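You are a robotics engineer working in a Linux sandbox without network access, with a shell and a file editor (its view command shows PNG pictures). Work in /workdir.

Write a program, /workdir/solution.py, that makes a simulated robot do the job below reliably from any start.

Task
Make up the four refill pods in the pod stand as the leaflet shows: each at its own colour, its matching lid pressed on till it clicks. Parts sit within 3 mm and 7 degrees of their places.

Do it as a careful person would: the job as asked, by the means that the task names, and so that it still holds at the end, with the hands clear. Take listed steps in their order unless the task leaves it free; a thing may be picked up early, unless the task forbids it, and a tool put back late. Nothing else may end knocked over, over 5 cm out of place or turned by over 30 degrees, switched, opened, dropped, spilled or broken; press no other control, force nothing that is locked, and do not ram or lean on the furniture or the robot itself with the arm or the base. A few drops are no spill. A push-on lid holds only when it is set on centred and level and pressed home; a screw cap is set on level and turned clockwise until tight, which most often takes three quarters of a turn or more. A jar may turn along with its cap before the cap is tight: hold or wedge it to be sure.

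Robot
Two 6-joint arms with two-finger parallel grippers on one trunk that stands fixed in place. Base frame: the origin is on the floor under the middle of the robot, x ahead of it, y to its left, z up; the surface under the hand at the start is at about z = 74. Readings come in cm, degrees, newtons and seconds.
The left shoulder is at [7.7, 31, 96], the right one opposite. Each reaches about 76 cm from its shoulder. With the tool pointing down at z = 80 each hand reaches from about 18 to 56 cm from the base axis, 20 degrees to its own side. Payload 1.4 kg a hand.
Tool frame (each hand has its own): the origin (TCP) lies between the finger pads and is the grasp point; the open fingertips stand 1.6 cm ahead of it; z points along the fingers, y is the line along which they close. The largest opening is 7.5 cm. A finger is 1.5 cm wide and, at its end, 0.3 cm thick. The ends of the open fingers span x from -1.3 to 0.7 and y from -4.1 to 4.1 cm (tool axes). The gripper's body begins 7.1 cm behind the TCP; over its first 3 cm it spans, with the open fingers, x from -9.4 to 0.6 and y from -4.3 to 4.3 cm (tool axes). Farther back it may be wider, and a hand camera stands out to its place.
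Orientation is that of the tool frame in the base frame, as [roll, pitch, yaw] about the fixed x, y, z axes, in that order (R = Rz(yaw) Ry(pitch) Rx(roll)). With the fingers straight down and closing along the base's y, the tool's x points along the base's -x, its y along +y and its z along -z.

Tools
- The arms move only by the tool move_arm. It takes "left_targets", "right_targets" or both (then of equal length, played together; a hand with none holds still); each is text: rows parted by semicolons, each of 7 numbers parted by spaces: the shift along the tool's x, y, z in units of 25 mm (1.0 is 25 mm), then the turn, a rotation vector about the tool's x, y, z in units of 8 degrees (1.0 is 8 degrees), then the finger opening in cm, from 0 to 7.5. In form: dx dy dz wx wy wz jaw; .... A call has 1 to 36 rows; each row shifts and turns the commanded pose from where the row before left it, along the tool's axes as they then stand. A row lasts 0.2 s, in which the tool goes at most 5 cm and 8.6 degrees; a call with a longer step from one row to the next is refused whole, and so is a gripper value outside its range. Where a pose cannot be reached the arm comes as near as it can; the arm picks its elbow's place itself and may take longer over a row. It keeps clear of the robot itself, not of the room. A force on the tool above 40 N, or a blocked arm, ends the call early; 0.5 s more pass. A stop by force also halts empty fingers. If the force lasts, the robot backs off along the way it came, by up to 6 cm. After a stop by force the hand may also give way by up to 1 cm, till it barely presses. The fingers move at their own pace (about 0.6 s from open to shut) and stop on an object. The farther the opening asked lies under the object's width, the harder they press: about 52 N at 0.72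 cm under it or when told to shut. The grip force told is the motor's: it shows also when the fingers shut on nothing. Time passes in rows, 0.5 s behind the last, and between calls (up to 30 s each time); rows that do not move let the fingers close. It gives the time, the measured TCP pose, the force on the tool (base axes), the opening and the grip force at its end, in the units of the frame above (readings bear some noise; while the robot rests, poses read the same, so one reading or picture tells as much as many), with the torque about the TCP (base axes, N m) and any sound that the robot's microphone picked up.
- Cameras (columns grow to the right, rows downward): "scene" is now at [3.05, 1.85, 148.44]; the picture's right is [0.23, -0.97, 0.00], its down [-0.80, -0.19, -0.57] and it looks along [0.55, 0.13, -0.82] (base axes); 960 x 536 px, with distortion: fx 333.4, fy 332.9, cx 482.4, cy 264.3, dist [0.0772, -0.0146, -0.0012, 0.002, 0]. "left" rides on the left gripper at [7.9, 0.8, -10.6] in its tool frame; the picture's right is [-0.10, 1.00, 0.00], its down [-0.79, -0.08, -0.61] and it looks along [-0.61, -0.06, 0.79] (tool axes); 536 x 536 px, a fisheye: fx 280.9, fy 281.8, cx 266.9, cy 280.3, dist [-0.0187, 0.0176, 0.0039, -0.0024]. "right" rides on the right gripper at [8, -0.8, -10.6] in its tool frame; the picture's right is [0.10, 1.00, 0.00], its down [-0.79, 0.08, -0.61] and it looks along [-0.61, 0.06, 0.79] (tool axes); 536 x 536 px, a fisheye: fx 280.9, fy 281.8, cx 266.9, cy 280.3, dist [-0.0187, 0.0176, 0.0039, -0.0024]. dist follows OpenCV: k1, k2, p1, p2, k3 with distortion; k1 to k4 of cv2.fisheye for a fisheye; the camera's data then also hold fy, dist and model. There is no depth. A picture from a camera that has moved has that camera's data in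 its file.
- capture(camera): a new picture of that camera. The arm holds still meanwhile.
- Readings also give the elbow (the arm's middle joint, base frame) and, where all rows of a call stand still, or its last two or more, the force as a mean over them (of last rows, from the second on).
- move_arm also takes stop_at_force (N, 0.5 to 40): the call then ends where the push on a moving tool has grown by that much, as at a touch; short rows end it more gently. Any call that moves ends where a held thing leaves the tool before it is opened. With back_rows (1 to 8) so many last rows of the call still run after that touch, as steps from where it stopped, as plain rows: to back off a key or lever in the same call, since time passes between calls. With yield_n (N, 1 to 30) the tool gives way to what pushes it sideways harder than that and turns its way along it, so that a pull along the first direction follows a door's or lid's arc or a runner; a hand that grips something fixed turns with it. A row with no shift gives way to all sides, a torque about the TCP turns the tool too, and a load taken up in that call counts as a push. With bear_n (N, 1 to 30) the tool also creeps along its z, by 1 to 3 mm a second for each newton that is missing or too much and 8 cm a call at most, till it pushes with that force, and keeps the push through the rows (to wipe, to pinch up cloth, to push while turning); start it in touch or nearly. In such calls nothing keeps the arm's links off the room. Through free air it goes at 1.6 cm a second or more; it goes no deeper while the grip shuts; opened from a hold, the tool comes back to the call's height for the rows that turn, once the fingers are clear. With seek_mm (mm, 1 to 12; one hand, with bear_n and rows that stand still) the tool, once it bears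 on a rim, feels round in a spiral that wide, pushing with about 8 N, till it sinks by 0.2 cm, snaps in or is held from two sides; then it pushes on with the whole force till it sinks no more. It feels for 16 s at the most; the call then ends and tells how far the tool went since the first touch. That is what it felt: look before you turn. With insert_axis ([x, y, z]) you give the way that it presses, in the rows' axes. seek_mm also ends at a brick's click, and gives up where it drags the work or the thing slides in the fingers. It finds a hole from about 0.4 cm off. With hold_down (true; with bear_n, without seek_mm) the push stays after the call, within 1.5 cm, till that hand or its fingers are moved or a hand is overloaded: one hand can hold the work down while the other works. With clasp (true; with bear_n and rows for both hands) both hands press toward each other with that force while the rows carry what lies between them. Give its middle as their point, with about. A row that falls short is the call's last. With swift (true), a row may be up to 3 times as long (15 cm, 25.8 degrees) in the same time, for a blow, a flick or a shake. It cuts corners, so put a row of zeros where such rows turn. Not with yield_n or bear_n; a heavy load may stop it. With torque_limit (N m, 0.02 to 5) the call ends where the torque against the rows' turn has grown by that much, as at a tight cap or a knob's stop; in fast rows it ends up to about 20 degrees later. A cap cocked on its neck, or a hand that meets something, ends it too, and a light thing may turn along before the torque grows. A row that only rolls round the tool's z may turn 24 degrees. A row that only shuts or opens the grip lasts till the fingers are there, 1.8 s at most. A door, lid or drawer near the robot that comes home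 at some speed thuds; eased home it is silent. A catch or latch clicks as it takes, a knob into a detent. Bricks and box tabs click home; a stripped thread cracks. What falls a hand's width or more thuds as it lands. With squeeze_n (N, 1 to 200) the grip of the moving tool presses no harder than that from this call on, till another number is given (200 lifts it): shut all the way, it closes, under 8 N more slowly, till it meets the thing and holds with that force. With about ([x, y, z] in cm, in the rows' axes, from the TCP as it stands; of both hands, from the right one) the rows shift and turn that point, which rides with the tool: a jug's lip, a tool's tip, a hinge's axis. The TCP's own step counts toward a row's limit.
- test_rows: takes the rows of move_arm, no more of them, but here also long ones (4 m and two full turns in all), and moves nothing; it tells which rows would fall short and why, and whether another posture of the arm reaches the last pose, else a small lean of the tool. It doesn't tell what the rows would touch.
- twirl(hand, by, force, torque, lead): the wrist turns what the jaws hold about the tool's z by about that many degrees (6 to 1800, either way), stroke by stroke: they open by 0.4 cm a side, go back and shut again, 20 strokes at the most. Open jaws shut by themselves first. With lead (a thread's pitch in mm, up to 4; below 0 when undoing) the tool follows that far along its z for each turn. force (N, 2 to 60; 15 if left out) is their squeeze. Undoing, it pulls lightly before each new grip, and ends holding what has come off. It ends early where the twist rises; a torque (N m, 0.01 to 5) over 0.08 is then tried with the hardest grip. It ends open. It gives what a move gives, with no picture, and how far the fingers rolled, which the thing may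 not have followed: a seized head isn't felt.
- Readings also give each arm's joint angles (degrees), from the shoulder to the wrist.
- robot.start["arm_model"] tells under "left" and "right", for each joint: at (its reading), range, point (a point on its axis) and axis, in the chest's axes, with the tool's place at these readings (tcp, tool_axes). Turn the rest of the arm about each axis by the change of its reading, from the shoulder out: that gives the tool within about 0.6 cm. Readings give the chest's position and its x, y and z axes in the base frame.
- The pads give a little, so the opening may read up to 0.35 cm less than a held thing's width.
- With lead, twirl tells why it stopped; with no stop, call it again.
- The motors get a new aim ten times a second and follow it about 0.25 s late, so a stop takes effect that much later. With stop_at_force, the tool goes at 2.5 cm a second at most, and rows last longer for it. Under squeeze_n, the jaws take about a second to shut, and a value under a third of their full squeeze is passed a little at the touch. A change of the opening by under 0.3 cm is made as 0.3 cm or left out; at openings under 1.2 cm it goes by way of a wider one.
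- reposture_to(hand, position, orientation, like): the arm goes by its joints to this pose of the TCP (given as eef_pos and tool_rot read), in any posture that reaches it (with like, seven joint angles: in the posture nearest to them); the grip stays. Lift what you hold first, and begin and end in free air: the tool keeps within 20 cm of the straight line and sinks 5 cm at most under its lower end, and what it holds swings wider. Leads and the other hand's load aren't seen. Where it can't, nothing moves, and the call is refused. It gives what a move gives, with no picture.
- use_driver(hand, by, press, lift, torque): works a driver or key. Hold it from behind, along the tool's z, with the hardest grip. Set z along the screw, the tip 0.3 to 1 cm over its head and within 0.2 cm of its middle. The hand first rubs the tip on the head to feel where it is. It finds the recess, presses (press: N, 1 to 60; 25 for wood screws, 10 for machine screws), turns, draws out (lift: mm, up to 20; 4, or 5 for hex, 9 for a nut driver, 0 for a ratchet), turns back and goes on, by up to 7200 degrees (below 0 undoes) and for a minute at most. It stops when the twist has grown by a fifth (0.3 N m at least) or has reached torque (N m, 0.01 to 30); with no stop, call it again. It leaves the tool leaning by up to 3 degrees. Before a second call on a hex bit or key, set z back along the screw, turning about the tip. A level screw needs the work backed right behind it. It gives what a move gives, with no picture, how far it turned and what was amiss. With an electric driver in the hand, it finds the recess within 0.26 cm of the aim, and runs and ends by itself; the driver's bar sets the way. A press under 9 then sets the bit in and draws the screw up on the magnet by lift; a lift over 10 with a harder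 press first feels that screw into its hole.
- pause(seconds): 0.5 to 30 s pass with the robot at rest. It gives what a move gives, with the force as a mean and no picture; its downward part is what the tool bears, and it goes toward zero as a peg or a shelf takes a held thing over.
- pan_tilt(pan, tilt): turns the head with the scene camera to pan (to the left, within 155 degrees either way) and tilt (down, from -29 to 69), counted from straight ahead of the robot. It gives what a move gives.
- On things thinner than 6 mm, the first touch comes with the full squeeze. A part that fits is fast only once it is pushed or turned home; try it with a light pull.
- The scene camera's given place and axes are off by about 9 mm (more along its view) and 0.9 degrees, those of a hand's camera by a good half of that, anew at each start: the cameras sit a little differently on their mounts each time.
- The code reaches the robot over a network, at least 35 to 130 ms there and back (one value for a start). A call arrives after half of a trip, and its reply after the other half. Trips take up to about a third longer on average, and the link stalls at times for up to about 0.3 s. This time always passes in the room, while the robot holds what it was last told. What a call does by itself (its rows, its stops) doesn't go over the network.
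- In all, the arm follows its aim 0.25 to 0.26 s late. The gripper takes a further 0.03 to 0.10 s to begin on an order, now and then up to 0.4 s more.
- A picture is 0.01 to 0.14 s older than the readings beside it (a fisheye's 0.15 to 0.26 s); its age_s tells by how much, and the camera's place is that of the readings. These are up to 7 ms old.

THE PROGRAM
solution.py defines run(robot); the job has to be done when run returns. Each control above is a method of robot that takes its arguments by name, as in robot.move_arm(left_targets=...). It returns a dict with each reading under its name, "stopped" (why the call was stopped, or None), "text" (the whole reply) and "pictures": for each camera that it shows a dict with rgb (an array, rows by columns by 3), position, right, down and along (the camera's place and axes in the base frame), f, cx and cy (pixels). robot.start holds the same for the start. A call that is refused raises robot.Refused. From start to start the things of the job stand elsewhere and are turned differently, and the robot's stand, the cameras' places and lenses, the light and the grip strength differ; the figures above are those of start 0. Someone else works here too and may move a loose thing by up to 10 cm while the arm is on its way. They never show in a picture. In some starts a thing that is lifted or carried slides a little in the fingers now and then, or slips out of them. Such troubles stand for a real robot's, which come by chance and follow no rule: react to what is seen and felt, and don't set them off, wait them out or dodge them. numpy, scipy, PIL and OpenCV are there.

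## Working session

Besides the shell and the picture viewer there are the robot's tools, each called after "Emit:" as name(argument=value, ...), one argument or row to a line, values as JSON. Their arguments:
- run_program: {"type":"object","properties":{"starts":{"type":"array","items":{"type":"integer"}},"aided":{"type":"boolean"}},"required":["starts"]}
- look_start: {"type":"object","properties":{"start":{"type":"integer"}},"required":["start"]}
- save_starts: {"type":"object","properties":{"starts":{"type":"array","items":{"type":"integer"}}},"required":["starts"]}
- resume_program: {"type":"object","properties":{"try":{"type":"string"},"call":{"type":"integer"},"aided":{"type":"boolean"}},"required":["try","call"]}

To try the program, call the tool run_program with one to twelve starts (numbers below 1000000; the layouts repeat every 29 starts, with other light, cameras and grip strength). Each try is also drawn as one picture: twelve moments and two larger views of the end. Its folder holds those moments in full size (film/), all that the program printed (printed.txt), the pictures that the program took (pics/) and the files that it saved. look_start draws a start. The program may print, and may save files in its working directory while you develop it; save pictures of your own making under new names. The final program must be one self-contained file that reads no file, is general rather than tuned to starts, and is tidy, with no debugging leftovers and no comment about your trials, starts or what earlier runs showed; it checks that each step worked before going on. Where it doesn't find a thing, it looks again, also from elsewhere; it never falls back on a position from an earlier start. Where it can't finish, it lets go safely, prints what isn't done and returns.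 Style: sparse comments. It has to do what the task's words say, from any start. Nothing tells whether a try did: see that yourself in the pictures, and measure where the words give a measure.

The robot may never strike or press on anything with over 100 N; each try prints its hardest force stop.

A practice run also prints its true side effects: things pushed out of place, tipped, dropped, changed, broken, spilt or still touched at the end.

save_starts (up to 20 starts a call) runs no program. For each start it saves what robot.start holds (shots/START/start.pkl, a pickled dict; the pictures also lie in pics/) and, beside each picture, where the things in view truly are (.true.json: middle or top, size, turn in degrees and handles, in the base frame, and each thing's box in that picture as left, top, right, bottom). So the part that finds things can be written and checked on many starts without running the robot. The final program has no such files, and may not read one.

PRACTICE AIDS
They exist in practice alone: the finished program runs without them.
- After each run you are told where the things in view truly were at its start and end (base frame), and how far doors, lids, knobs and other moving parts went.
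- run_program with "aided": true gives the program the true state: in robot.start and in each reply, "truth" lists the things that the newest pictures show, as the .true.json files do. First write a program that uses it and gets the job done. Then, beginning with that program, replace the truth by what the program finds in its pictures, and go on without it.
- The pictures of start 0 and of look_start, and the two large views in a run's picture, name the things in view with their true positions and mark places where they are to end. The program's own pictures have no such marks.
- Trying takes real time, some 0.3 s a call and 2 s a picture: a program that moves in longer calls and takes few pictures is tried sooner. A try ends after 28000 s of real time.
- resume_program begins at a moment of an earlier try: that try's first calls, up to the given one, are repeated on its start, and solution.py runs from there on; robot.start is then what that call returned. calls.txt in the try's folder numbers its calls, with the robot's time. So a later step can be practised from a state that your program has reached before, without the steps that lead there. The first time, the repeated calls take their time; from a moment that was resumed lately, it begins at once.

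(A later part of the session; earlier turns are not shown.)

Emit:
run_program(
  starts=[301,302,303,304,305,306,307,308,309,310,311,312],
  aided=false,
)

```text
start 301: the program ran to its end; ended at 728 s after 470 calls; force stops 0; side effects: none; picture: runs/030_start301/film.png
truly, at the start (base frame, cm): pod stand middle [43.0, 20.0, 75.8], turned 170.0 degrees; pod cup middle [53.9, 42.3, 76.1], turned -2.0 degrees; coffee basket middle [46.9, 57.8, 76.3], turned -2.0 degrees; spreader disc middle [41.7, -2.4, 75.0], turned -175.0 degrees; pod cup middle [47.2, 65.4, 76.1], turned -2.0 degrees; coffee basket middle [46.3, 42.6, 76.3], turned -2.0 degrees; spreader disc middle [43.5, -17.3, 75.0], turned 0.0 degrees; pod cup middle [46.6, 50.2, 76.1], turned -2.0 degrees; coffee basket middle [54.8, 65.1, 76.3], turned -2.0 degrees; spreader disc middle [49.8, -10.7, 75.0], turned 59.0 degrees; pod cup middle [54.5, 57.5, 76.1], turned -2.0 degrees; coffee basket middle [54.2, 49.9, 76.3], turned -2.0 degrees; spreader disc middle [51.1, -24.9, 75.0], turned 0.0 degrees; pod lid middle [43.5, -24.9, 75.6], turned 0.0 degrees; pod lid middle [51.1, -2.1, 75.6], turned 0.0 degrees; pod lid middle [43.5, -9.7, 75.6], turned 0.0 degrees
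truly, at the end (base frame, cm): pod stand middle [43.0, 20.0, 75.8], turned 170.0 degrees; pod cup middle [54.5, 17.9, 77.7], turned -30.0 degrees; pod cup middle [46.9, 19.3, 77.7], turned -51.0 degrees; pod cup middle [39.2, 20.6, 77.7], turned -44.0 degrees; pod cup middle [31.5, 22.0, 77.7], turned -47.0 degrees; pod lid middle [54.5, 17.9, 80.0], turned 91.0 degrees; pod lid middle [46.9, 19.3, 80.0], turned -10.0 degrees; pod lid middle [39.2, 20.6, 80.0], turned 54.0 degrees; pod lid middle [31.5, 22.0, 80.0], turned 62.0 degrees; pod lid tray middle [47.3, -13.5, 74.6], turned -90.0 degrees; pod tray middle [50.6, 53.9, 74.6], turned -92.0 degrees
Trouble: the yellow lid has caught on the rim
red pod: made up, lid clicked
yellow pod: made up, lid clicked
green pod: made up, lid clicked
blue pod: made up, lid clicked

start 302: the program ran to its end; ended at 788 s after 501 calls; force stops 0; side effects: none; picture: runs/030_start302/film.png
truly, at the start (base frame, cm): pod stand middle [47.9, 13.8, 75.8], turned -56.0 degrees; pod cup middle [52.1, 36.8, 76.1], turned 5.0 degrees; coffee basket middle [43.1, 51.2, 76.3], turned 5.0 degrees; spreader disc middle [43.5, -7.1, 75.0], turned 0.0 degrees; pod cup middle [42.4, 58.8, 76.1], turned 5.0 degrees; coffee basket middle [44.6, 36.1, 76.3], turned 5.0 degrees; spreader disc middle [43.5, -22.3, 75.0], turned 0.0 degrees; pod cup middle [43.8, 43.6, 76.1], turned 5.0 degrees; coffee basket middle [49.9, 59.5, 76.3], turned 5.0 degrees; spreader disc middle [51.1, -14.7, 75.0], turned 0.0 degrees; pod cup middle [50.7, 51.9, 76.1], turned 5.0 degrees; coffee basket middle [51.4, 44.4, 76.3], turned 5.0 degrees; spreader disc middle [51.1, -29.9, 75.0], turned 0.0 degrees; pod lid middle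 [43.5, -29.9, 75.6], turned 0.0 degrees; pod lid middle [50.7, -8.5, 75.6], turned -107.0 degrees; pod lid middle [43.5, -14.7, 75.6], turned 0.0 degrees
truly, at the end (base frame, cm): pod stand middle [47.9, 13.8, 75.8], turned -56.0 degrees; pod cup middle [41.4, 23.5, 77.7], turned -11.0 degrees; pod cup middle [45.7, 17.1, 77.7], turned -53.0 degrees; pod cup middle [50.1, 10.6, 77.7], turned -38.0 degrees; pod cup middle [54.5, 4.1, 77.7], turned -48.0 degrees; pod lid middle [41.4, 23.5, 80.0], turned 81.0 degrees; pod lid middle [45.7, 17.1, 80.0], turned -52.0 degrees; pod lid middle [50.1, 10.6, 80.0], turned 53.0 degrees; pod lid middle [54.5, 4.1, 80.0], turned 60.0 degrees; pod tray middle [47.2, 47.8, 74.6], turned -85.0 degrees; pod lid tray middle [47.3, -18.5, 74.6], turned -90.0 degrees
red pod: made up, lid clicked
yellow pod: made up, lid clicked
green pod: made up, lid clicked
blue pod: made up, lid clicked

start 303: the program ran to its end; ended at 768 s after 503 calls; force stops 0; side effects: none; picture: runs/030_start303/film.png
truly, at the start (base frame, cm): pod stand middle [45.4, 21.4, 75.8], turned -12.0 degrees; pod cup middle [53.8, 39.4, 76.1], turned 1.0 degrees; coffee basket middle [45.9, 54.4, 76.3], turned 1.0 degrees; spreader disc middle [43.5, -7.1, 75.0], turned 0.0 degrees; pod cup middle [45.8, 62.0, 76.1], turned 1.0 degrees; coffee basket middle [46.2, 39.2, 76.3], turned 1.0 degrees; spreader disc middle [43.5, -22.3, 75.0], turned 0.0 degrees; pod cup middle [46.1, 46.8, 76.1], turned 1.0 degrees; coffee basket middle [53.4, 62.2, 76.3], turned 1.0 degrees; spreader disc middle [49.1, -14.1, 75.0], turned -91.0 degrees; pod cup middle [53.5, 54.6, 76.1], turned 1.0 degrees; coffee basket middle [53.7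, 47.0, 76.3], turned 1.0 degrees; spreader disc middle [51.1, -29.9, 75.0], turned 0.0 degrees; pod lid middle [43.5, -29.9, 75.6], turned 0.0 degrees; pod lid middle [51.1, -7.1, 75.6], turned 0.0 degrees; pod lid middle [43.5, -14.7, 75.6], turned 0.0 degrees
truly, at the end (base frame, cm): pod stand middle [45.4, 21.4, 75.8], turned -12.0 degrees; pod cup middle [33.9, 23.8, 77.7], turned -24.0 degrees; pod cup middle [41.6, 22.2, 77.7], turned -50.0 degrees; pod cup middle [49.2, 20.7, 77.7], turned -34.0 degrees; pod cup middle [56.8, 19.1, 77.7], turned -36.0 degrees; pod lid middle [33.9, 23.8, 80.0], turned 86.0 degrees; pod lid middle [41.6, 22.2, 80.0], turned 57.0 degrees; pod lid middle [49.2, 20.7, 80.0], turned 64.0 degrees; pod lid middle [56.8, 19.1, 80.0], turned 76.0 degrees; pod lid tray middle [47.3, -18.5, 74.6], turned -90.0 degrees; pod tray middle [49.8, 50.7, 74.6], turned -89.0 degrees
red pod: made up, lid clicked
yellow pod: made up, lid clicked
green pod: made up, lid clicked
blue pod: made up, lid clicked

start 304: the program ran to its end; ended at 662 s after 434 calls; force stops 0; side effects: none; picture: runs/030_start304/film.png
truly, at the start (base frame, cm): pod stand middle [48.5, 19.3, 75.8], turned 61.0 degrees; pod cup middle [50.2, 42.9, 76.1], turned -5.0 degrees; coffee basket middle [44.0, 58.8, 76.3], turned -5.0 degrees; spreader disc middle [43.5, -2.1, 75.0], turned 0.0 degrees; pod cup middle [44.7, 66.3, 76.1], turned -5.0 degrees; coffee basket middle [42.6, 43.6, 76.3], turned -5.0 degrees; spreader disc middle [43.5, -17.3, 75.0], turned 0.0 degrees; pod cup middle [43.3, 51.2, 76.1], turned -5.0 degrees; coffee basket middle [52.3, 65.6, 76.3], turned -5.0 degrees; spreader disc middle [51.1, -9.7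, 75.0], turned 0.0 degrees; pod cup middle [51.6, 58.1, 76.1], turned -5.0 degrees; coffee basket middle [52.1, 51.0, 76.3], turned 20.0 degrees; spreader disc middle [51.1, -24.9, 75.0], turned 0.0 degrees; pod lid middle [43.5, -24.9, 75.6], turned 0.0 degrees; pod lid middle [52.0, -3.0, 75.6], turned 106.0 degrees; pod lid middle [43.5, -9.7, 75.6], turned 0.0 degrees
truly, at the end (base frame, cm): pod stand middle [48.5, 19.3, 75.8], turned 61.0 degrees; pod cup middle [42.9, 9.1, 77.7], turned -52.0 degrees; pod cup middle [46.6, 15.9, 77.7], turned -73.0 degrees; coffee basket middle [42.9, 9.2, 78.2], turned -52.0 degrees; pod cup middle [50.3, 22.7, 77.7], turned -44.0 degrees; pod cup middle [54.1, 29.6, 77.7], turned -35.0 degrees; spreader disc middle [42.9, 9.3, 80.1], turned 40.0 degrees; pod lid middle [42.9, 9.1, 80.0], turned 38.0 degrees; pod lid middle [46.6, 15.9, 80.0], turned 154.0 degrees; pod lid middle [50.3, 22.7, 80.0], turned 38.0 degrees; pod lid middle [54.1, 29.6, 80.1], turned 82.0 degrees; pod tray middle [47.4, 54.6, 74.6], turned -95.0 degrees; pod lid tray middle [47.3, -13.5, 74.6], turned -90.0 degrees
red pod: made up, lid clicked
yellow pod: made up, lid clicked
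green pod: made up, lid clicked
blue pod: made up, lid clicked

start 305: the program ran to its end; ended at 743 s after 495 calls; force stops 0; side effects: none; picture: runs/030_start305/film.png
truly, at the start (base frame, cm): pod stand middle [45.8, 19.0, 75.8], turned -41.0 degrees; pod cup middle [54.8, 42.1, 76.1], turned 5.0 degrees; coffee basket middle [46.0, 56.6, 76.3], turned 5.0 degrees; spreader disc middle [43.6, -3.9, 75.0], turned -167.0 degrees; pod cup middle [45.4, 64.2, 76.1], turned 5.0 degrees; coffee basket middle [47.2, 41.5, 76.3], turned 5.0 degrees; spreader disc middle [43.5, -17.3, 75.0], turned 0.0 degrees; pod cup middle [46.6, 49.1, 76.1], turned 5.0 degrees; coffee basket middle [53.0, 64.8, 76.3], turned 5.0 degrees; spreader disc middle [51.1, -9.7, 75.0], turned 0.0 degrees; pod cup middle [52.1, 58.0, 76.1], turned -168.0 degrees; coffee basket middle [54.2, 49.7, 76.3], turned 5.0 degrees; spreader disc middle [51.1, -24.9, 75.0], turned 0.0 degrees; pod lid middle [43.5, -24.9, 75.6], turned 0.0 degrees; pod lid middle [51.1, -2.1, 75.6], turned 0.0 degrees; pod lid middle [43.5, -9.7, 75.6], turned 0.0 degrees
truly, at the end (base frame, cm): pod stand middle [45.8, 19.0, 75.8], turned -41.0 degrees; pod cup middle [37.0, 26.7, 77.7], turned -14.0 degrees; pod cup middle [43.0, 21.6, 77.7], turned -41.0 degrees; pod cup middle [48.7, 16.5, 77.7], turned -42.0 degrees; pod cup middle [54.6, 11.3, 77.7], turned 151.0 degrees; pod lid middle [37.0, 26.7, 80.0], turned 81.0 degrees; pod lid middle [43.0, 21.6, 80.1], turned 53.0 degrees; pod lid middle [48.7, 16.5, 80.0], turned 28.0 degrees; pod lid middle [54.6, 11.3, 80.0], turned 59.0 degrees; pod lid tray middle [47.3, -13.5, 74.6], turned -90.0 degrees; pod tray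 middle [50.1, 53.2, 74.6], turned -85.0 degrees
Trouble: a disc has left its place
Trouble: a disc has left its place
red pod: made up, lid clicked
yellow pod: made up, lid clicked
green pod: made up, lid clicked
blue pod: made up, lid clicked

start 306: the program ran to its end; ended at 725 s after 460 calls; force stops 0; side effects: none; picture: runs/030_start306/film.png
truly, at the start (base frame, cm): pod stand middle [49.2, 15.5, 75.8], turned -88.0 degrees; pod cup middle [59.1, 39.4, 76.1], turned -3.0 degrees; coffee basket middle [52.3, 55.0, 76.3], turned -3.0 degrees; spreader disc middle [48.5, -7.1, 75.0], turned 0.0 degrees; pod cup middle [52.8, 62.6, 76.1], turned -3.0 degrees; coffee basket middle [51.5, 39.9, 76.3], turned -3.0 degrees; spreader disc middle [48.5, -22.3, 75.0], turned 0.0 degrees; pod cup middle [51.9, 47.4, 76.1], turned -3.0 degrees; coffee basket middle [60.3, 62.2, 76.3], turned -3.0 degrees; spreader disc middle [55.0, -15.8, 75.0], turned -89.0 degrees; pod cup middle [59.9, 54.6, 76.1], turned -3.0 degrees; coffee basket middle [59.5, 47.0, 76.3], turned -3.0 degrees; spreader disc middle [56.1, -29.9, 75.0], turned 0.0 degrees; pod lid middle [48.5, -29.9, 75.6], turned 0.0 degrees; pod lid middle [56.1, -7.1, 75.6], turned 0.0 degrees; pod lid middle [48.5, -14.7, 75.6], turned 0.0 degrees
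truly, at the end (base frame, cm): pod stand middle [49.2, 15.5, 75.8], turned -88.0 degrees; pod cup middle [48.7, 27.2, 77.7], turned -20.0 degrees; pod cup middle [49.1, 19.3, 77.7], turned -54.0 degrees; pod cup middle [49.4, 11.5, 77.7], turned -47.0 degrees; pod cup middle [49.7, 3.8, 77.7], turned -29.0 degrees; pod lid middle [48.7, 27.2, 80.0], turned 95.0 degrees; pod lid middle [49.1, 19.3, 80.0], turned 59.0 degrees; pod lid middle [49.4, 11.5, 80.0], turned 55.0 degrees; pod lid middle [49.7, 3.8, 80.0], turned 28.0 degrees; pod lid tray middle [52.3, -18.5, 74.6], turned -90.0 degrees; pod tray middle [55.9, 51.0, 74.6], turned -93.0 degrees
Trouble: a cup has left its place
red pod: made up, lid clicked
yellow pod: made up, lid clicked
green pod: made up, lid clicked
blue pod: made up, lid clicked

start 307: the program ran to its end; ended at 756 s after 494 calls; force stops 0; side effects: none; picture: runs/030_start307/film.png
truly, at the start (base frame, cm): pod stand middle [45.6, 17.2, 75.8], turned 146.0 degrees; pod cup middle [54.0, 40.6, 76.1], turned 8.0 degrees; coffee basket middle [46.2, 52.8, 76.3], turned 20.0 degrees; spreader disc middle [39.2, -0.1, 74.6], turned 48.0 degrees; pod cup middle [43.4, 62.1, 76.1], turned 8.0 degrees; coffee basket middle [46.5, 39.6, 76.3], turned 8.0 degrees; spreader disc middle [43.5, -22.3, 75.0], turned 0.0 degrees; pod cup middle [44.2, 45.9, 76.1], turned 89.0 degrees; coffee basket middle [50.9, 63.2, 76.3], turned 8.0 degrees; spreader disc middle [51.1, -14.7, 75.0], turned 0.0 degrees; pod cup middle [51.9, 55.7, 76.1], turned 8.0 degrees; coffee basket middle [53.0, 48.1, 76.3], turned 8.0 degrees; spreader disc middle [51.1, -29.9, 75.0], turned 0.0 degrees; pod lid middle [43.5,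 -29.9, 75.6], turned 0.0 degrees; pod lid middle [51.1, -7.1, 75.6], turned 0.0 degrees; pod lid middle [43.5, -14.7, 75.6], turned 0.0 degrees
truly, at the end (base frame, cm): pod stand middle [45.6, 17.2, 75.8], turned 146.0 degrees; pod cup middle [55.3, 10.6, 77.7], turned -26.0 degrees; pod cup middle [48.8, 14.9, 77.7], turned -51.0 degrees; pod cup middle [42.3, 19.3, 77.7], turned 53.0 degrees; pod cup middle [35.8, 23.6, 77.7], turned -31.0 degrees; pod lid middle [55.3, 10.6, 80.0], turned 77.0 degrees; pod lid middle [48.8, 14.9, 80.1], turned 51.0 degrees; pod lid middle [42.3, 19.3, 80.0], turned 31.0 degrees; pod lid middle [35.8, 23.6, 80.0], turned 75.0 degrees; pod lid tray middle [47.3, -18.5, 74.6], turned -90.0 degrees; pod tray middle [48.7, 51.4, 74.6], turned -82.0 degrees
Trouble: a disc has left its place
Trouble: the green lid did not go in
red pod: made up, lid clicked
yellow pod: made up, lid clicked
green pod: made up, lid clicked
blue pod: made up, lid clicked

start 308: the program ran to its end; ended at 749 s after 471 calls; force stops 0; side effects: none; picture: runs/030_start308/film.png
truly, at the start (base frame, cm): pod stand middle [43.6, 17.1, 75.8], turned 168.0 degrees; pod cup middle [55.6, 39.2, 76.1], turned 3.0 degrees; coffee basket middle [47.2, 54.0, 76.3], turned 3.0 degrees; spreader disc middle [48.6, -8.2, 75.0], turned -44.0 degrees; pod cup middle [46.8, 61.6, 76.1], turned 3.0 degrees; coffee basket middle [48.0, 38.9, 76.3], turned 3.0 degrees; spreader disc middle [46.7, -22.6, 75.0], turned -1.0 degrees; pod cup middle [47.6, 46.4, 76.1], turned 3.0 degrees; coffee basket middle [54.4, 62.0, 76.3], turned 3.0 degrees; spreader disc middle [54.5, -15.2, 75.0], turned -1.0 degrees; pod cup middle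 [54.8, 54.4, 76.1], turned 3.0 degrees; coffee basket middle [55.2, 46.8, 76.3], turned 3.0 degrees; spreader disc middle [54.1, -30.3, 75.0], turned -1.0 degrees; pod lid middle [46.5, -30.2, 75.6], turned -1.0 degrees; pod lid middle [54.7, -7.6, 75.6], turned -1.0 degrees; pod lid middle [47.6, -16.3, 75.6], turned 173.0 degrees
truly, at the end (base frame, cm): pod stand middle [43.6, 17.1, 75.8], turned 168.0 degrees; pod cup middle [55.1, 14.7, 77.7], turned -27.0 degrees; pod cup middle [47.5, 16.3, 77.7], turned -54.0 degrees; pod cup middle [39.9, 18.0, 77.7], turned -39.0 degrees; pod cup middle [32.2, 19.6, 77.7], turned -47.0 degrees; pod lid middle [55.1, 14.6, 80.1], turned 81.0 degrees; pod lid middle [47.5, 16.3, 80.0], turned 53.0 degrees; pod lid middle [39.9, 18.0, 80.0], turned -126.0 degrees; pod lid middle [32.2, 19.6, 80.0], turned 64.0 degrees; pod tray middle [51.2, 50.4, 74.6], turned -87.0 degrees; pod lid tray middle [50.6, -18.9, 74.6], turned -91.0 degrees
red pod: made up, lid clicked
yellow pod: made up, lid clicked
green pod: made up, lid clicked
blue pod: made up, lid clicked

start 309: the program ran to its end; ended at 780 s after 506 calls; force stops 0; side effects: none; picture: runs/030_start309/film.png
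truly, at the start (base frame, cm): pod stand middle [44.7, 21.5, 75.8], turned -10.0 degrees; pod cup middle [47.8, 40.5, 76.1], turned -12.0 degrees; coffee basket middle [43.6, 56.9, 76.3], turned -12.0 degrees; spreader disc middle [43.5, -7.1, 75.0], turned 0.0 degrees; pod cup middle [45.2, 64.4, 76.1], turned -12.0 degrees; coffee basket middle [40.4, 42.1, 76.3], turned -12.0 degrees; spreader disc middle [43.5, -22.3, 75.0], turned 0.0 degrees; pod cup middle [42.0, 49.5, 76.1], turned -12.0 degrees; coffee basket middle [52.6, 62.8, 76.3], turned -12.0 degrees; spreader disc middle [50.3, -13.9, 75.0], turned 59.0 degrees; pod cup middle [51.0, 55.3, 76.1], turned -12.0 degrees; coffee basket middle [50.2, 48.8, 76.3], turned 78.0 degrees; spreader disc middle [51.1, -29.9, 75.0], turned 0.0 degrees; pod lid middle [43.5, -29.9, 75.6], turned 0.0 degrees; pod lid middle [51.1, -7.1, 75.6], turned 0.0 degrees; pod lid middle [43.5, -14.7, 75.6], turned 0.0 degrees
truly, at the end (base frame, cm): pod stand middle [44.7, 21.5, 75.8], turned -10.0 degrees; pod cup middle [33.2, 23.6, 77.7], turned -39.0 degrees; pod cup middle [40.9, 22.2, 77.7], turned -66.0 degrees; pod cup middle [48.6, 20.8, 77.7], turned -52.0 degrees; pod cup middle [56.3, 19.5, 77.7], turned -53.0 degrees; pod lid middle [33.2, 23.6, 80.0], turned 86.0 degrees; pod lid middle [40.9, 22.2, 80.0], turned 59.0 degrees; pod lid middle [48.6, 20.8, 80.0], turned 64.0 degrees; pod lid middle [56.3, 19.5, 80.0], turned 78.0 degrees; pod lid tray middle [47.3, -18.5, 74.6], turned -90.0 degrees; pod tray middle [46.5, 52.4, 74.6], turned -102.0 degrees
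Trouble: a disc has left its place
red pod: made up, lid clicked
yellow pod: made up, lid clicked
green pod: made up, lid clicked
blue pod: made up, lid clicked

start 310: the program ran to its end; ended at 592 s after 384 calls; force stops 0; side effects: none; picture: runs/030_start310/film.png
truly, at the start (base frame, cm): pod stand middle [40.5, 5.5, 75.8], turned -92.0 degrees; pod cup middle [49.3, 27.8, 76.1], turned -9.0 degrees; coffee basket middle [44.3, 44.0, 76.3], turned -9.0 degrees; spreader disc middle [45.0, -17.0, 75.0], turned -2.0 degrees; pod cup middle [45.6, 51.5, 76.1], turned -9.0 degrees; coffee basket middle [41.8, 29.0, 76.3], turned -9.0 degrees; spreader disc middle [43.9, -32.7, 75.0], turned 3.0 degrees; pod cup middle [43.1, 36.5, 76.1], turned -9.0 degrees; coffee basket middle [53.1, 50.3, 76.3], turned -9.0 degrees; spreader disc middle [51.0, -24.6, 75.0], turned 3.0 degrees; pod cup middle [51.8, 42.8, 76.1], turned -9.0 degrees; coffee basket middle [52.2, 35.0, 76.3], turned -165.0 degrees; spreader disc middle [51.9, -39.8, 75.0], turned 3.0 degrees; pod lid middle [44.3, -40.2, 75.6], turned 3.0 degrees; pod lid middle [50.6, -17.1, 75.6], turned 3.0 degrees; pod lid middle [43.4, -25.1, 75.6], turned 3.0 degrees
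truly, at the end (base frame, cm): pod stand middle [40.5, 5.5, 75.8], turned -92.0 degrees; pod cup middle [40.8, 17.1, 77.7], turned -28.0 degrees; pod cup middle [40.7, 9.4, 77.7], turned -69.0 degrees; pod cup middle [40.4, 1.6, 77.7], turned -55.0 degrees; pod cup middle [40.2, -6.3, 77.7], turned -71.0 degrees; pod lid middle [40.8, 17.1, 80.0], turned 102.0 degrees; pod lid middle [40.7, 9.4, 80.0], turned 35.0 degrees; pod lid middle [40.4, 1.6, 80.0], turned 46.0 degrees; pod lid middle [40.2, -6.3, 80.0], turned 40.0 degrees; pod tray middle [47.4, 39.7, 74.6], turned -99.0 degrees; pod lid tray middle [47.4, -28.7, 74.6], turned -87.0 degrees
Trouble: a lid has left its place
red pod: made up, lid clicked
yellow pod: made up, lid clicked
green pod: made up, lid clicked
blue pod: made up, lid clicked

start 311: the program ran to its end; ended at 774 s after 480 calls; force stops 0; side effects: none; picture: runs/030_start311/film.png
truly, at the start (base frame, cm): pod stand middle [43.2, 14.6, 75.8], turned 128.0 degrees; pod cup middle [55.1, 41.3, 76.1], turned 1.0 degrees; coffee basket middle [45.9, 55.8, 76.3], turned -179.0 degrees; spreader disc middle [43.5, -7.1, 75.0], turned 0.0 degrees; pod cup middle [47.0, 63.9, 76.1], turned 1.0 degrees; coffee basket middle [47.5, 41.1, 76.3], turned 1.0 degrees; spreader disc middle [43.5, -22.3, 75.0], turned 0.0 degrees; pod cup middle [47.3, 48.7, 76.1], turned 1.0 degrees; coffee basket middle [54.6, 64.1, 76.3], turned 1.0 degrees; spreader disc middle [51.1, -14.7, 75.0], turned 0.0 degrees; pod cup middle [54.7, 56.5, 76.1], turned 1.0 degrees; coffee basket middle [54.9, 48.9, 76.3], turned 1.0 degrees; spreader disc middle [51.1, -29.9, 75.0], turned 0.0 degrees; pod lid middle [43.5, -29.9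, 75.6], turned 0.0 degrees; pod lid middle [51.1, -7.1, 75.6], turned 0.0 degrees; pod lid middle [43.5, -14.7, 75.6], turned 0.0 degrees
truly, at the end (base frame, cm): pod stand middle [43.2, 14.6, 75.8], turned 128.0 degrees; pod cup middle [50.5, 5.4, 77.7], turned -40.0 degrees; pod cup middle [45.6, 11.5, 77.7], turned -61.0 degrees; pod cup middle [40.8, 17.6, 77.7], turned -43.0 degrees; pod cup middle [35.9, 23.8, 77.7], turned -40.0 degrees; pod lid middle [50.5, 5.4, 80.0], turned 68.0 degrees; pod lid middle [45.6, 11.5, 80.0], turned 45.0 degrees; pod lid middle [40.8, 17.6, 80.0], turned 57.0 degrees; pod lid middle [35.9, 23.8, 80.0], turned 74.0 degrees; pod lid tray middle [47.3, -18.5, 74.6], turned -90.0 degrees; pod tray middle [51.0, 52.6, 74.6], turned -89.0 degrees
red pod: made up, lid clicked
yellow pod: made up, lid clicked
green pod: made up, lid clicked
blue pod: made up, lid clicked

start 312: the program ran to its end; ended at 917 s after 574 calls; force stops 0; side effects: none; picture: runs/030_start312/film.png
truly, at the start (base frame, cm): pod stand middle [46.6, 9.9, 75.8], turned -157.0 degrees; pod cup middle [51.1, 34.3, 76.1], turned -2.0 degrees; coffee basket middle [45.7, 49.5, 76.3], turned 129.0 degrees; spreader disc middle [43.5, -12.1, 75.0], turned 0.0 degrees; pod cup middle [44.3, 57.4, 76.1], turned -2.0 degrees; coffee basket middle [43.5, 34.6, 76.3], turned -2.0 degrees; spreader disc middle [43.5, -27.3, 75.0], turned 0.0 degrees; pod cup middle [43.8, 42.2, 76.1], turned -2.0 degrees; coffee basket middle [51.9, 57.1, 76.3], turned -2.0 degrees; spreader disc middle [52.0, -20.8, 75.0], turned 122.0 degrees; pod cup middle [53.1, 51.1, 76.1], turned 79.0 degrees; coffee basket middle [51.4, 41.9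, 76.3], turned -2.0 degrees; spreader disc middle [51.1, -34.9, 75.0], turned 0.0 degrees; pod lid middle [43.5, -34.9, 75.6], turned 0.0 degrees; pod lid middle [51.1, -12.1, 75.6], turned 0.0 degrees; pod lid middle [43.5, -19.7, 75.6], turned 0.0 degrees
truly, at the end (base frame, cm): pod stand middle [46.6, 10.0, 75.8], turned -157.0 degrees; pod cup middle [57.4, 14.6, 77.7], turned -25.0 degrees; pod cup middle [50.2, 11.5, 77.7], turned -63.0 degrees; pod cup middle [43.1, 8.4, 77.7], turned -51.0 degrees; pod cup middle [35.9, 5.4, 77.7], turned 15.0 degrees; pod lid middle [57.4, 14.5, 80.1], turned 87.0 degrees; pod lid middle [50.2, 11.5, 80.0], turned 52.0 degrees; pod lid middle [43.1, 8.4, 80.0], turned 30.0 degrees; pod lid middle [35.9, 5.4, 80.0], turned -36.0 degrees; pod lid tray middle [47.3, -23.5, 74.6], turned -90.0 degrees; pod tray middle [47.7, 45.8, 74.6], turned -92.0 degrees
Trouble: the basket slipped out of the hand
Trouble: the blue lid did not go in
Trouble: the blue lid has caught on the rim
Trouble: the lid did not sit right
red pod: made up, lid clicked
yellow pod: made up, lid clicked
green pod: made up, lid clicked
blue pod: made up, lid clicked
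```

View /workdir/runs/030_start312/film.png

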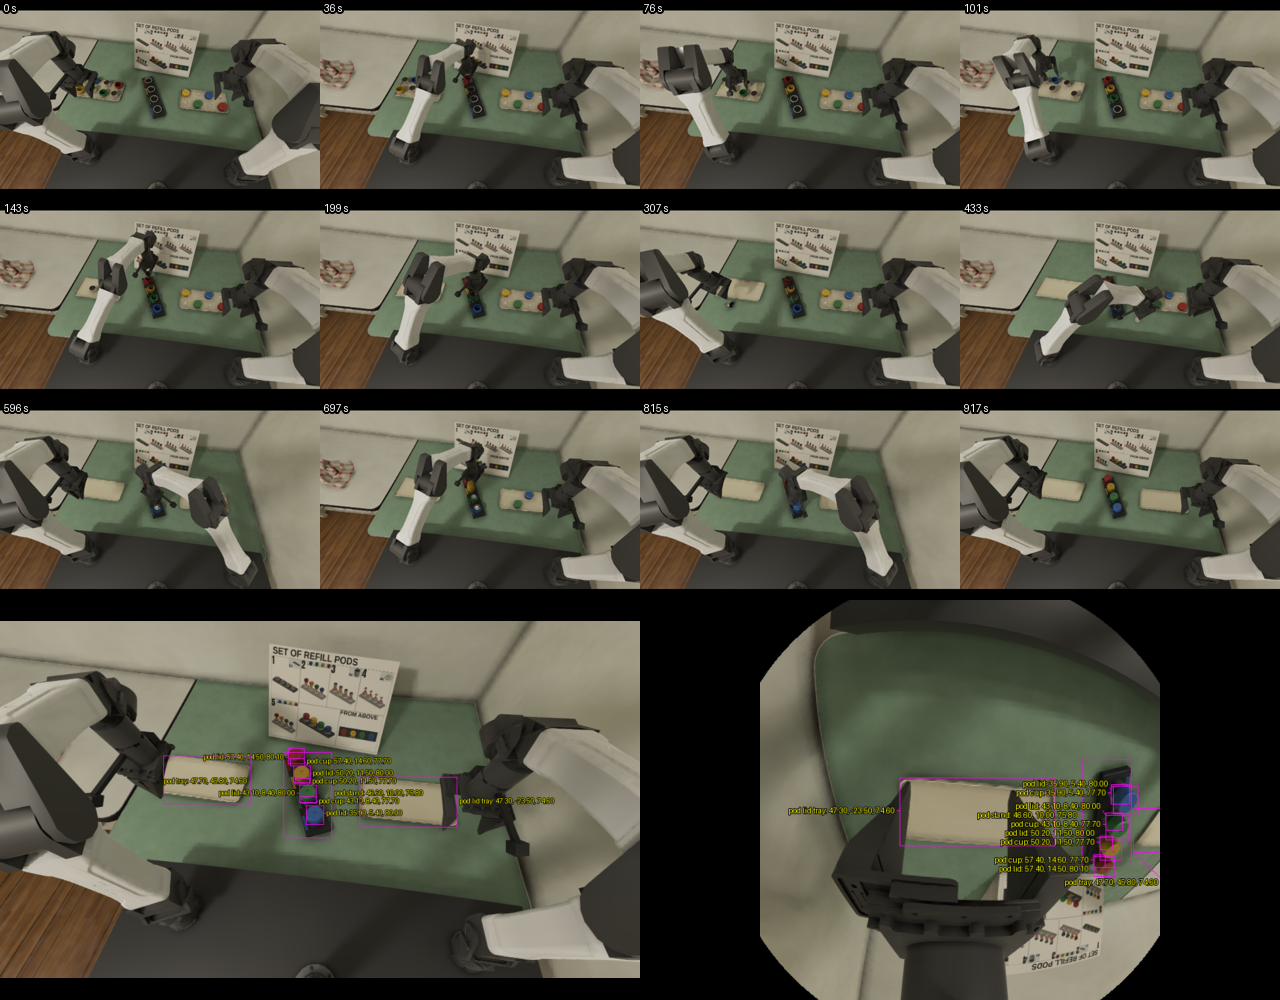

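```bash
cd /workdir; ls runs/030_start312 runs/030_start312/film; ls runs/030_start312/pics | wc -l; cat runs/030_start312/printed.txt | head -30; head -20 runs/030_start312/calls.txt | cut -c1-200; cat tmp/sheet2.py
```

```text
runs/030_start312:
calls.txt
film
film.png
pics
printed.txt
solution.py

runs/030_start312/film:
00_0s.png
01_36s.png
02_76s.png
03_101s.png
04_143s.png
05_199s.png
06_307s.png
07_433s.png
08_596s.png
09_697s.png
10_815s.png
11_917s.png
208
Trouble: the basket slipped out of the hand
Trouble: the blue lid did not go in
Trouble: the blue lid has caught on the rim
Trouble: the lid did not sit right
red pod: made up, lid clicked
yellow pod: made up, lid clicked
green pod: made up, lid clicked
blue pod: made up, lid clicked
1 2.7 s move_arm
2 5.9 s move_arm
3 7.0 s pause
4 7.0 s capture
5 12.8 s move_arm
6 13.8 s pause
7 13.9 s capture
8 18.8 s move_arm
9 19.9 s pause
10 19.9 s capture
11 22.7 s move_arm
12 23.7 s move_arm
13 24.7 s move_arm
14 27.2 s move_arm
15 30.2 s move_arm
16 31.3 s pause
17 31.4 s capture
18 33.1 s move_arm
19 34.1 s move_arm
20 35.1 s move_arm
import sys,glob,cv2,numpy as np,os
run,lo,hi=sys.argv[1],int(sys.argv[2]),int(sys.argv[3])
ps=[p for p in sorted(glob.glob('/workdir/runs/%s/pics/*.png'%run)) if lo<=int(os.path.basename(p).split('_')[0])<=hi]
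ims=[]
for p in ps:
    im=cv2.imread(p)[60:330,130:410]; im=np.clip(im*(110/np.median(im)),0,255).astype(np.uint8)
    cv2.putText(im,os.path.basename(p)[:5],(3,15),0,0.5,(0,255,255),1); ims.append(im)
while len(ims)%6: ims.append(np.zeros_like(ims[0]))
cv2.imwrite('/workdir/tmp/a.png',np.vstack([np.hstack(ims[i:i+6]) for i in range(0,len(ims),6)]))
print(len(ps))
```

```bash
cd /workdir && cat > tmp/ends.py <<'E'
import sys,glob,cv2,numpy as np
ims=[]
for d in sorted(glob.glob('/workdir/runs/%s_start*'%sys.argv[1])):
    im=cv2.imread(sorted(glob.glob(d+'/film/11_*'))[0])
    h,w=im.shape[:2]
    c=im[int(h*0.25):int(h*0.75),int(w*0.2):int(w*0.75)]
    c=cv2.resize(c,(660,335),interpolation=cv2.INTER_CUBIC)
    c=np.clip(c*(110/np.median(c)),0,255).astype(np.uint8)
    cv2.putText(c,d[-3:],(3,20),0,0.7,(0,255,255),2); ims.append(c)
while len(ims)%3: ims.append(np.zeros_like(ims[0]))
cv2.imwrite('/workdir/tmp/a.png',np.vstack([np.hstack(ims[i:i+3]) for i in range(0,len(ims),3)]))
print(h,w)
E
python tmp/ends.py 030
```

```text
400 640
```

View /workdir/tmp/a.png

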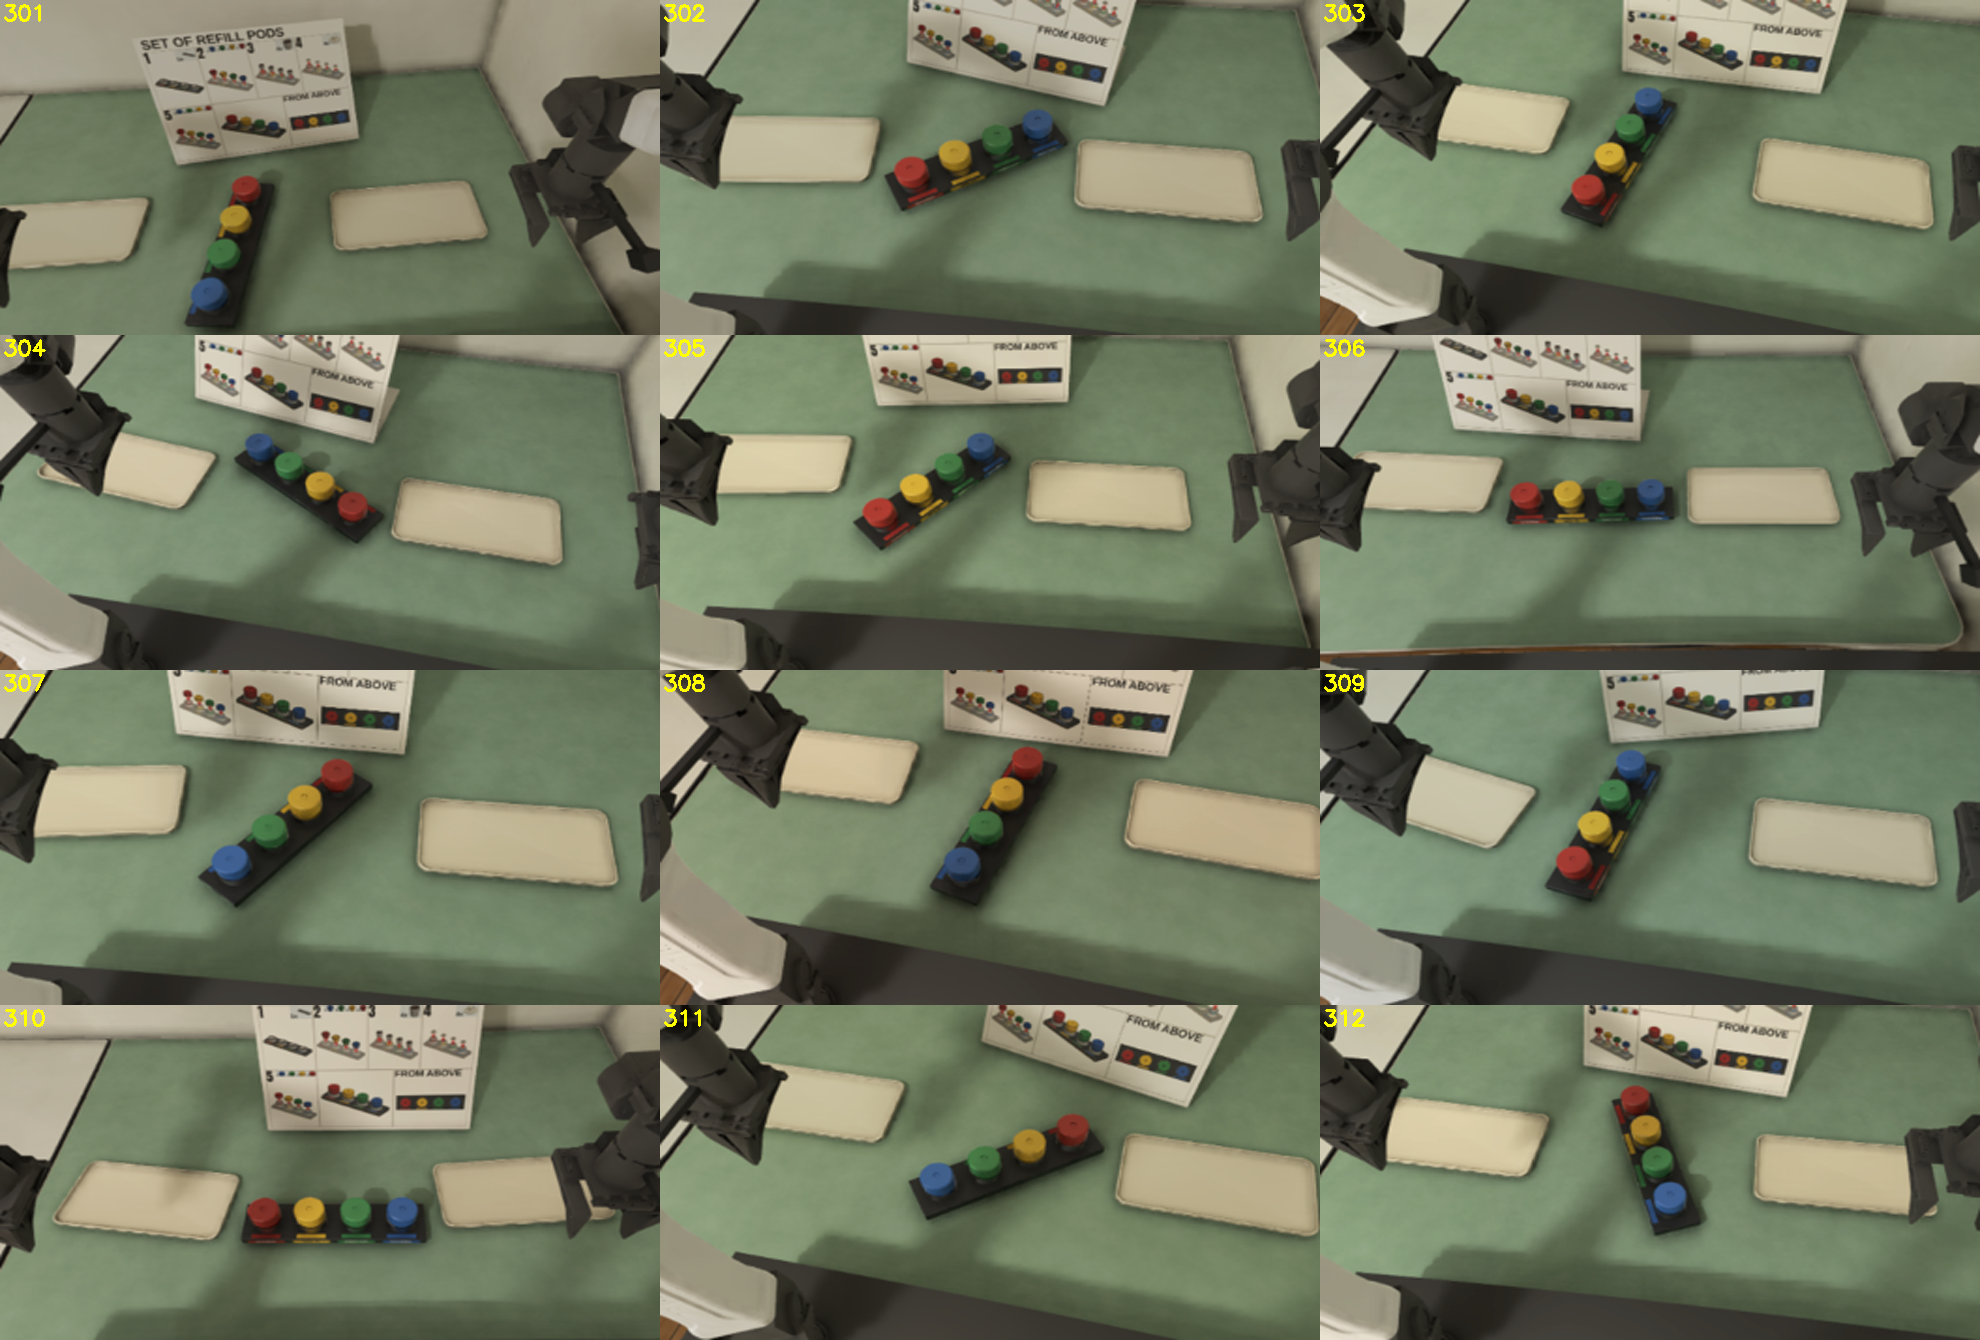

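```bash
cd /workdir && cat runs/030_start305/pics/$(ls runs/030_start305/pics | grep json | sed -n 20p); echo; for s in 305 306 307 309 310; do echo $s; awk '{printf "%s", substr($4,1,1)} END{print ""}' runs/030_start$s/calls.txt | sed 's/pc/C/g'; ls runs/030_start$s/pics | grep png | tr '\n' ' ' | sed 's/_left.png/l/g; s/_right.png/r/g'; echo; done
```

```text
{"position": [44.68, 40.71, 90.19], "right": [-0.0693, 0.9964, 0.0504], "down": [0.6702, 0.009, 0.7422], "along": [0.739, 0.0851, -0.6684], "f": 280.9, "cx": 266.9, "cy": 280.3, "fy": 281.8, "dist": [-0.0187, 0.0176, 0.0039, -0.0024], "model": "fisheye", "age_s": 0.24}
305
mmCmCmCmCmmmmCmCmmmmmCmCmCmmmmCmmmmmmmCmCmCmmmmCmmmmmmCmCmCmmmmCmmmmmCmCmmmmCmmCmmmmmmmmmmmmCmCmmmmmmCmmmmmmmmmmCmCmmmmCmmmmmmmmmmmCmCmmmmCmmmmmmmCmmCmmCmCmmmmCmCmmmmmmmmmCmmCmCmmmmCmmmmmmCmCmmmmCmmCmmmmmmCmmCmmmmCmmmmmmCmCmmmmCmCmmmmCmmCmmmmCmmmmmmCmCmmmmCmCmmmmmmCmmCmmmmCmmmmmmCmCmmmmCmCmmmmmCmmCmmmmmmmmCmCmmmmCmmCmmmmmCmmCmmmmmmmmCmCmmmmCmmmmmmCmCmmmmCmCmmmmCmmmmCmmmmCmmmmmmCmCmmmmCmCmmmmCmmCmmmmmmm
000l 000r 000_scene.png 005l 009l 013l 017l 025l 028l 037l 041l 044l 052l 062l 066l 069l 077l 086l 090l 093l 101l 109l 113l 120l 124l 140l 143l 153l 166l 169l 176l 190l 194l 200l 210l 215r 220l 223l 229l 233l 244l 249r 252r 259r 268l 271l 277l 281l 290l 294r 301r 310l 313l 319l 322l 329l 333r 339r 348l 351l 358l 361l 369l 373r 380r 388l 391l 398l 401l 408l 412l 423l 426l 432l 436l 444l 448l 458r 462r 468r 476l 479l 486l 489l 495l 501r 507r 516l 519l 525l 528l 534l 539l 
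306
mmCmCmCmCmCmmmmmmCmmmmmCmCmmmmCmmmmmmmCmCmmmmCmmmmmCmCmmmmCmmmmmCmCmmmmmmmCmmmmmmmmmmCmCmmmmCmmmmmmmmmmCmCmmmmCmmmmmmCmCmmmmCmmmmmmmmmmCmmCmCmmmmCmmCmmmmmmmmmCmCmmmmCmmmmmmCmmmmCmmCmmmmCmmCmmmmCmmmmmmCmmmmCmCmmmmmCmmCmmmmCmmmmmmCmmmmCmmCmmmmmmmmCmmCmmmmCmCmmmmmCmmCmmmmmmmmCmmmmCmmmmmmCmmmmCmCmmmmCmmCmmmmmmmmCmmmmCmmmmmmCmmmmmCmmCmmmCmmCmmmmmmmmmCmmmmCmmmmmmCmmmmCmCmmmmCmmCmmmmmmmm
000l 000r 000_scene.png 005l 009l 013l 017l 021l 032l 040l 044l 052l 062l 066l 074l 082l 085l 093l 101l 104l 115l 128l 132l 139l 152l 156l 162l 171l 175l 181l 194l 199r 202r 209r 213r 225r 229r 235r 244l 251l 255l 261l 266r 272r 281l 288l 291l 298l 303r 309r 318l 324l 328l 339l 343r 349r 353r 360r 364r 375r 381r 390l 396l 399l 405l 409l 420r 426r 435l 442l 446l 451l 456l 467r 473r 482l 488l 491l 497l 502l 
307
mmCmCmCmmmmCmmmmmmmmmCmCmmmmCmmmmmmmmmCmCmmmmmCmmmmmmCmCmmmmCmmmmmCmCmmmmCmmmmmmmCmCmmmmCmmmmmmmCmCmmmmCmmmmmmmCmCmmmmCmmmmmmmCmmCmmCmCmmmmCmCmmmmmmCmmCmmmmCmmmmmmCmCmmmmCmCmmmmCmmCmmmmCmmmmmmCmCmmmmCmCmmmmmCmmCmCmmmmCmmmmmmCmCmmmmCmCmmmmmmmmmCmmCmmmmCmmmmmmCmCmmmmCmCmmmmmmCmmCmmmmmmmmmCmmmmCmmmmmmCmCmmmmCmCmmmmCmmmmCmmmmCmmmmmmCmCmmmmCmmmCmmmmmmmCmmCmmmmCmmCmmmmmmmmCmmmmCmmmmmmCmCmmmmCmmCmmmmmCmmCmmmmmm
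000l 000r 000_scene.png 005l 009l 013l 020l 033l 037l 045l 058l 062l 071l 080l 084l 091l 099l 103l 110l 120l 124l 131l 141l 144l 151l 161l 165l 171l 181l 186r 191l 194l 201l 204l 212l 217r 224r 232l 236l 242l 245l 252l 256r 263r 272l 275l 281l 284l 292l 296r 299r 306r 315l 318l 324l 327l 339l 343r 350r 358l 361l 368l 371l 379l 383l 395r 401r 410l 413l 419l 422l 429l 435r 441r 450l 453l 459l 464l 473l 478l 484l 488l 498r 505r 513l 516l 522l 527l 534l 538l 
309
mmCmCmCmmmmCmmmmmmmmCmCmmmmCmmmmmCmCmmmmmCmmmmmmCmCmmmmCmmmmmCmCmmmmCmmmmmmmmmCmCmmmmCmmmmmmCmCmmmmCmmmmmmCmCmmmmCmmmmmmmmCmmCmmCmmCmCmmmmCmmmmmmCmCmmmmCmCmmmmmCmmCmmmmmCmmmmmmCmCmmmmCmCmmmmmmmmCmmCmmmmCmmmmmmCmCmmmmCmCmmmmCmmCmmmmCmmmmmmCmCmmmmCmCmmmmmmCmmCmmmmCmmmmmmCmCmmmmmCmCmmmmmmCmmCmmmmmmmmmCmmmmCmmmmmmCmCmmmmCmmCmmmmCmmCmmmmmmmmmCmmmmCmmmmmmCmCmmmmCmCmmmmmmmmCmmCmmmmmmmmCmmmmCmmmmmmCmCmmmmCmCmmmmCmmCmmmmmm
000l 000r 000_scene.png 005l 009l 013l 021l 033l 037l 044l 053l 057l 066l 075l 079l 086l 095l 099l 106l 118l 122l 129l 138l 141l 148l 157l 161l 167l 178l 183r 188l 193r 196r 203r 212l 215l 221l 225l 232l 237r 244r 253l 256l 263l 266l 277l 281r 288r 296l 299l 306l 309l 315l 320r 326r 335l 338l 344l 347l 356l 360r 366r 375l 378l 385l 388l 397l 401l 413r 419r 427l 430l 437l 441l 447l 451l 463r 469r 478l 481l 487l 490l 500l 504l 515r 521r 530l 533l 539l 542l 548l 552l 
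310
mmCmCmCmmmmCmmCmmmmmmmmCmCmmmmCmmmmmmCmCmmmmCmmmmmmCmCmmmmCmmmmmCmCmmmmCmmmmmmmmCmCmmmmCmmmmmmmmCmCmmmmCmmmmmmCmCmmmmCmmmmmmmCmmCmCmmmmCmCmmmmmCmCmmmmCmCmmmmmCmCmCmmmmCmCmmmmCmCmmmmCmmmmmmCmmmmCmCmmmmCmmCmmmmCmmCmmmCmmCmmmmmmmCmCmmmmCmCmmmmCmmCmmmmmmmCmmmmCmCmmmmCmmCmmmmmmmmCmmmmCmmmmmmCmmmmCmmCmmmmmmmCmmCmmmmmmm
000l 000r 000_scene.png 005l 009l 013l 021l 025l 037l 041l 049l 058l 062l 070l 079l 083l 090l 098l 102l 109l 120l 124l 131l 142l 145l 152l 161l 165l 171l 181l 186r 189r 196r 199r 207r 210r 217r 220r 228r 231r 234r 241r 244r 251r 254r 261r 270l 276l 279l 286l 290r 296r 301r 306r 310r 320r 323r 329r 333r 339r 343r 353r 359r 362r 368r 373r 383r 390r 398l 405l 409l 418l 422l 
```

```bash
cd /workdir && cat > tmp/sheet3.py <<'E'
import sys,glob,cv2,numpy as np,os
ims=[]
for spec in sys.argv[1:]:
    s,ns=spec.split(':')
    for n in ns.split(','):
        p=glob.glob('/workdir/runs/030_start%s/pics/%03d_*.png'%(s,int(n)))[0]
        im=cv2.imread(p)[20:350,90:450]; im=np.clip(im*(110/np.median(im)),0,255).astype(np.uint8)
        cv2.putText(im,s+' '+os.path.basename(p)[:5],(3,15),0,0.5,(0,255,255),1); ims.append(im)
while len(ims)%5: ims.append(np.zeros_like(ims[0]))
cv2.imwrite('/workdir/tmp/a.png',np.vstack([np.hstack(ims[i:i+5]) for i in range(0,len(ims),5)]))
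E
python tmp/sheet3.py 305:215,220,223,229,249,252,259,268,271,277 309:178,183,188,193,196 307:181,186,191,194,201
```

```text
(no output)
```

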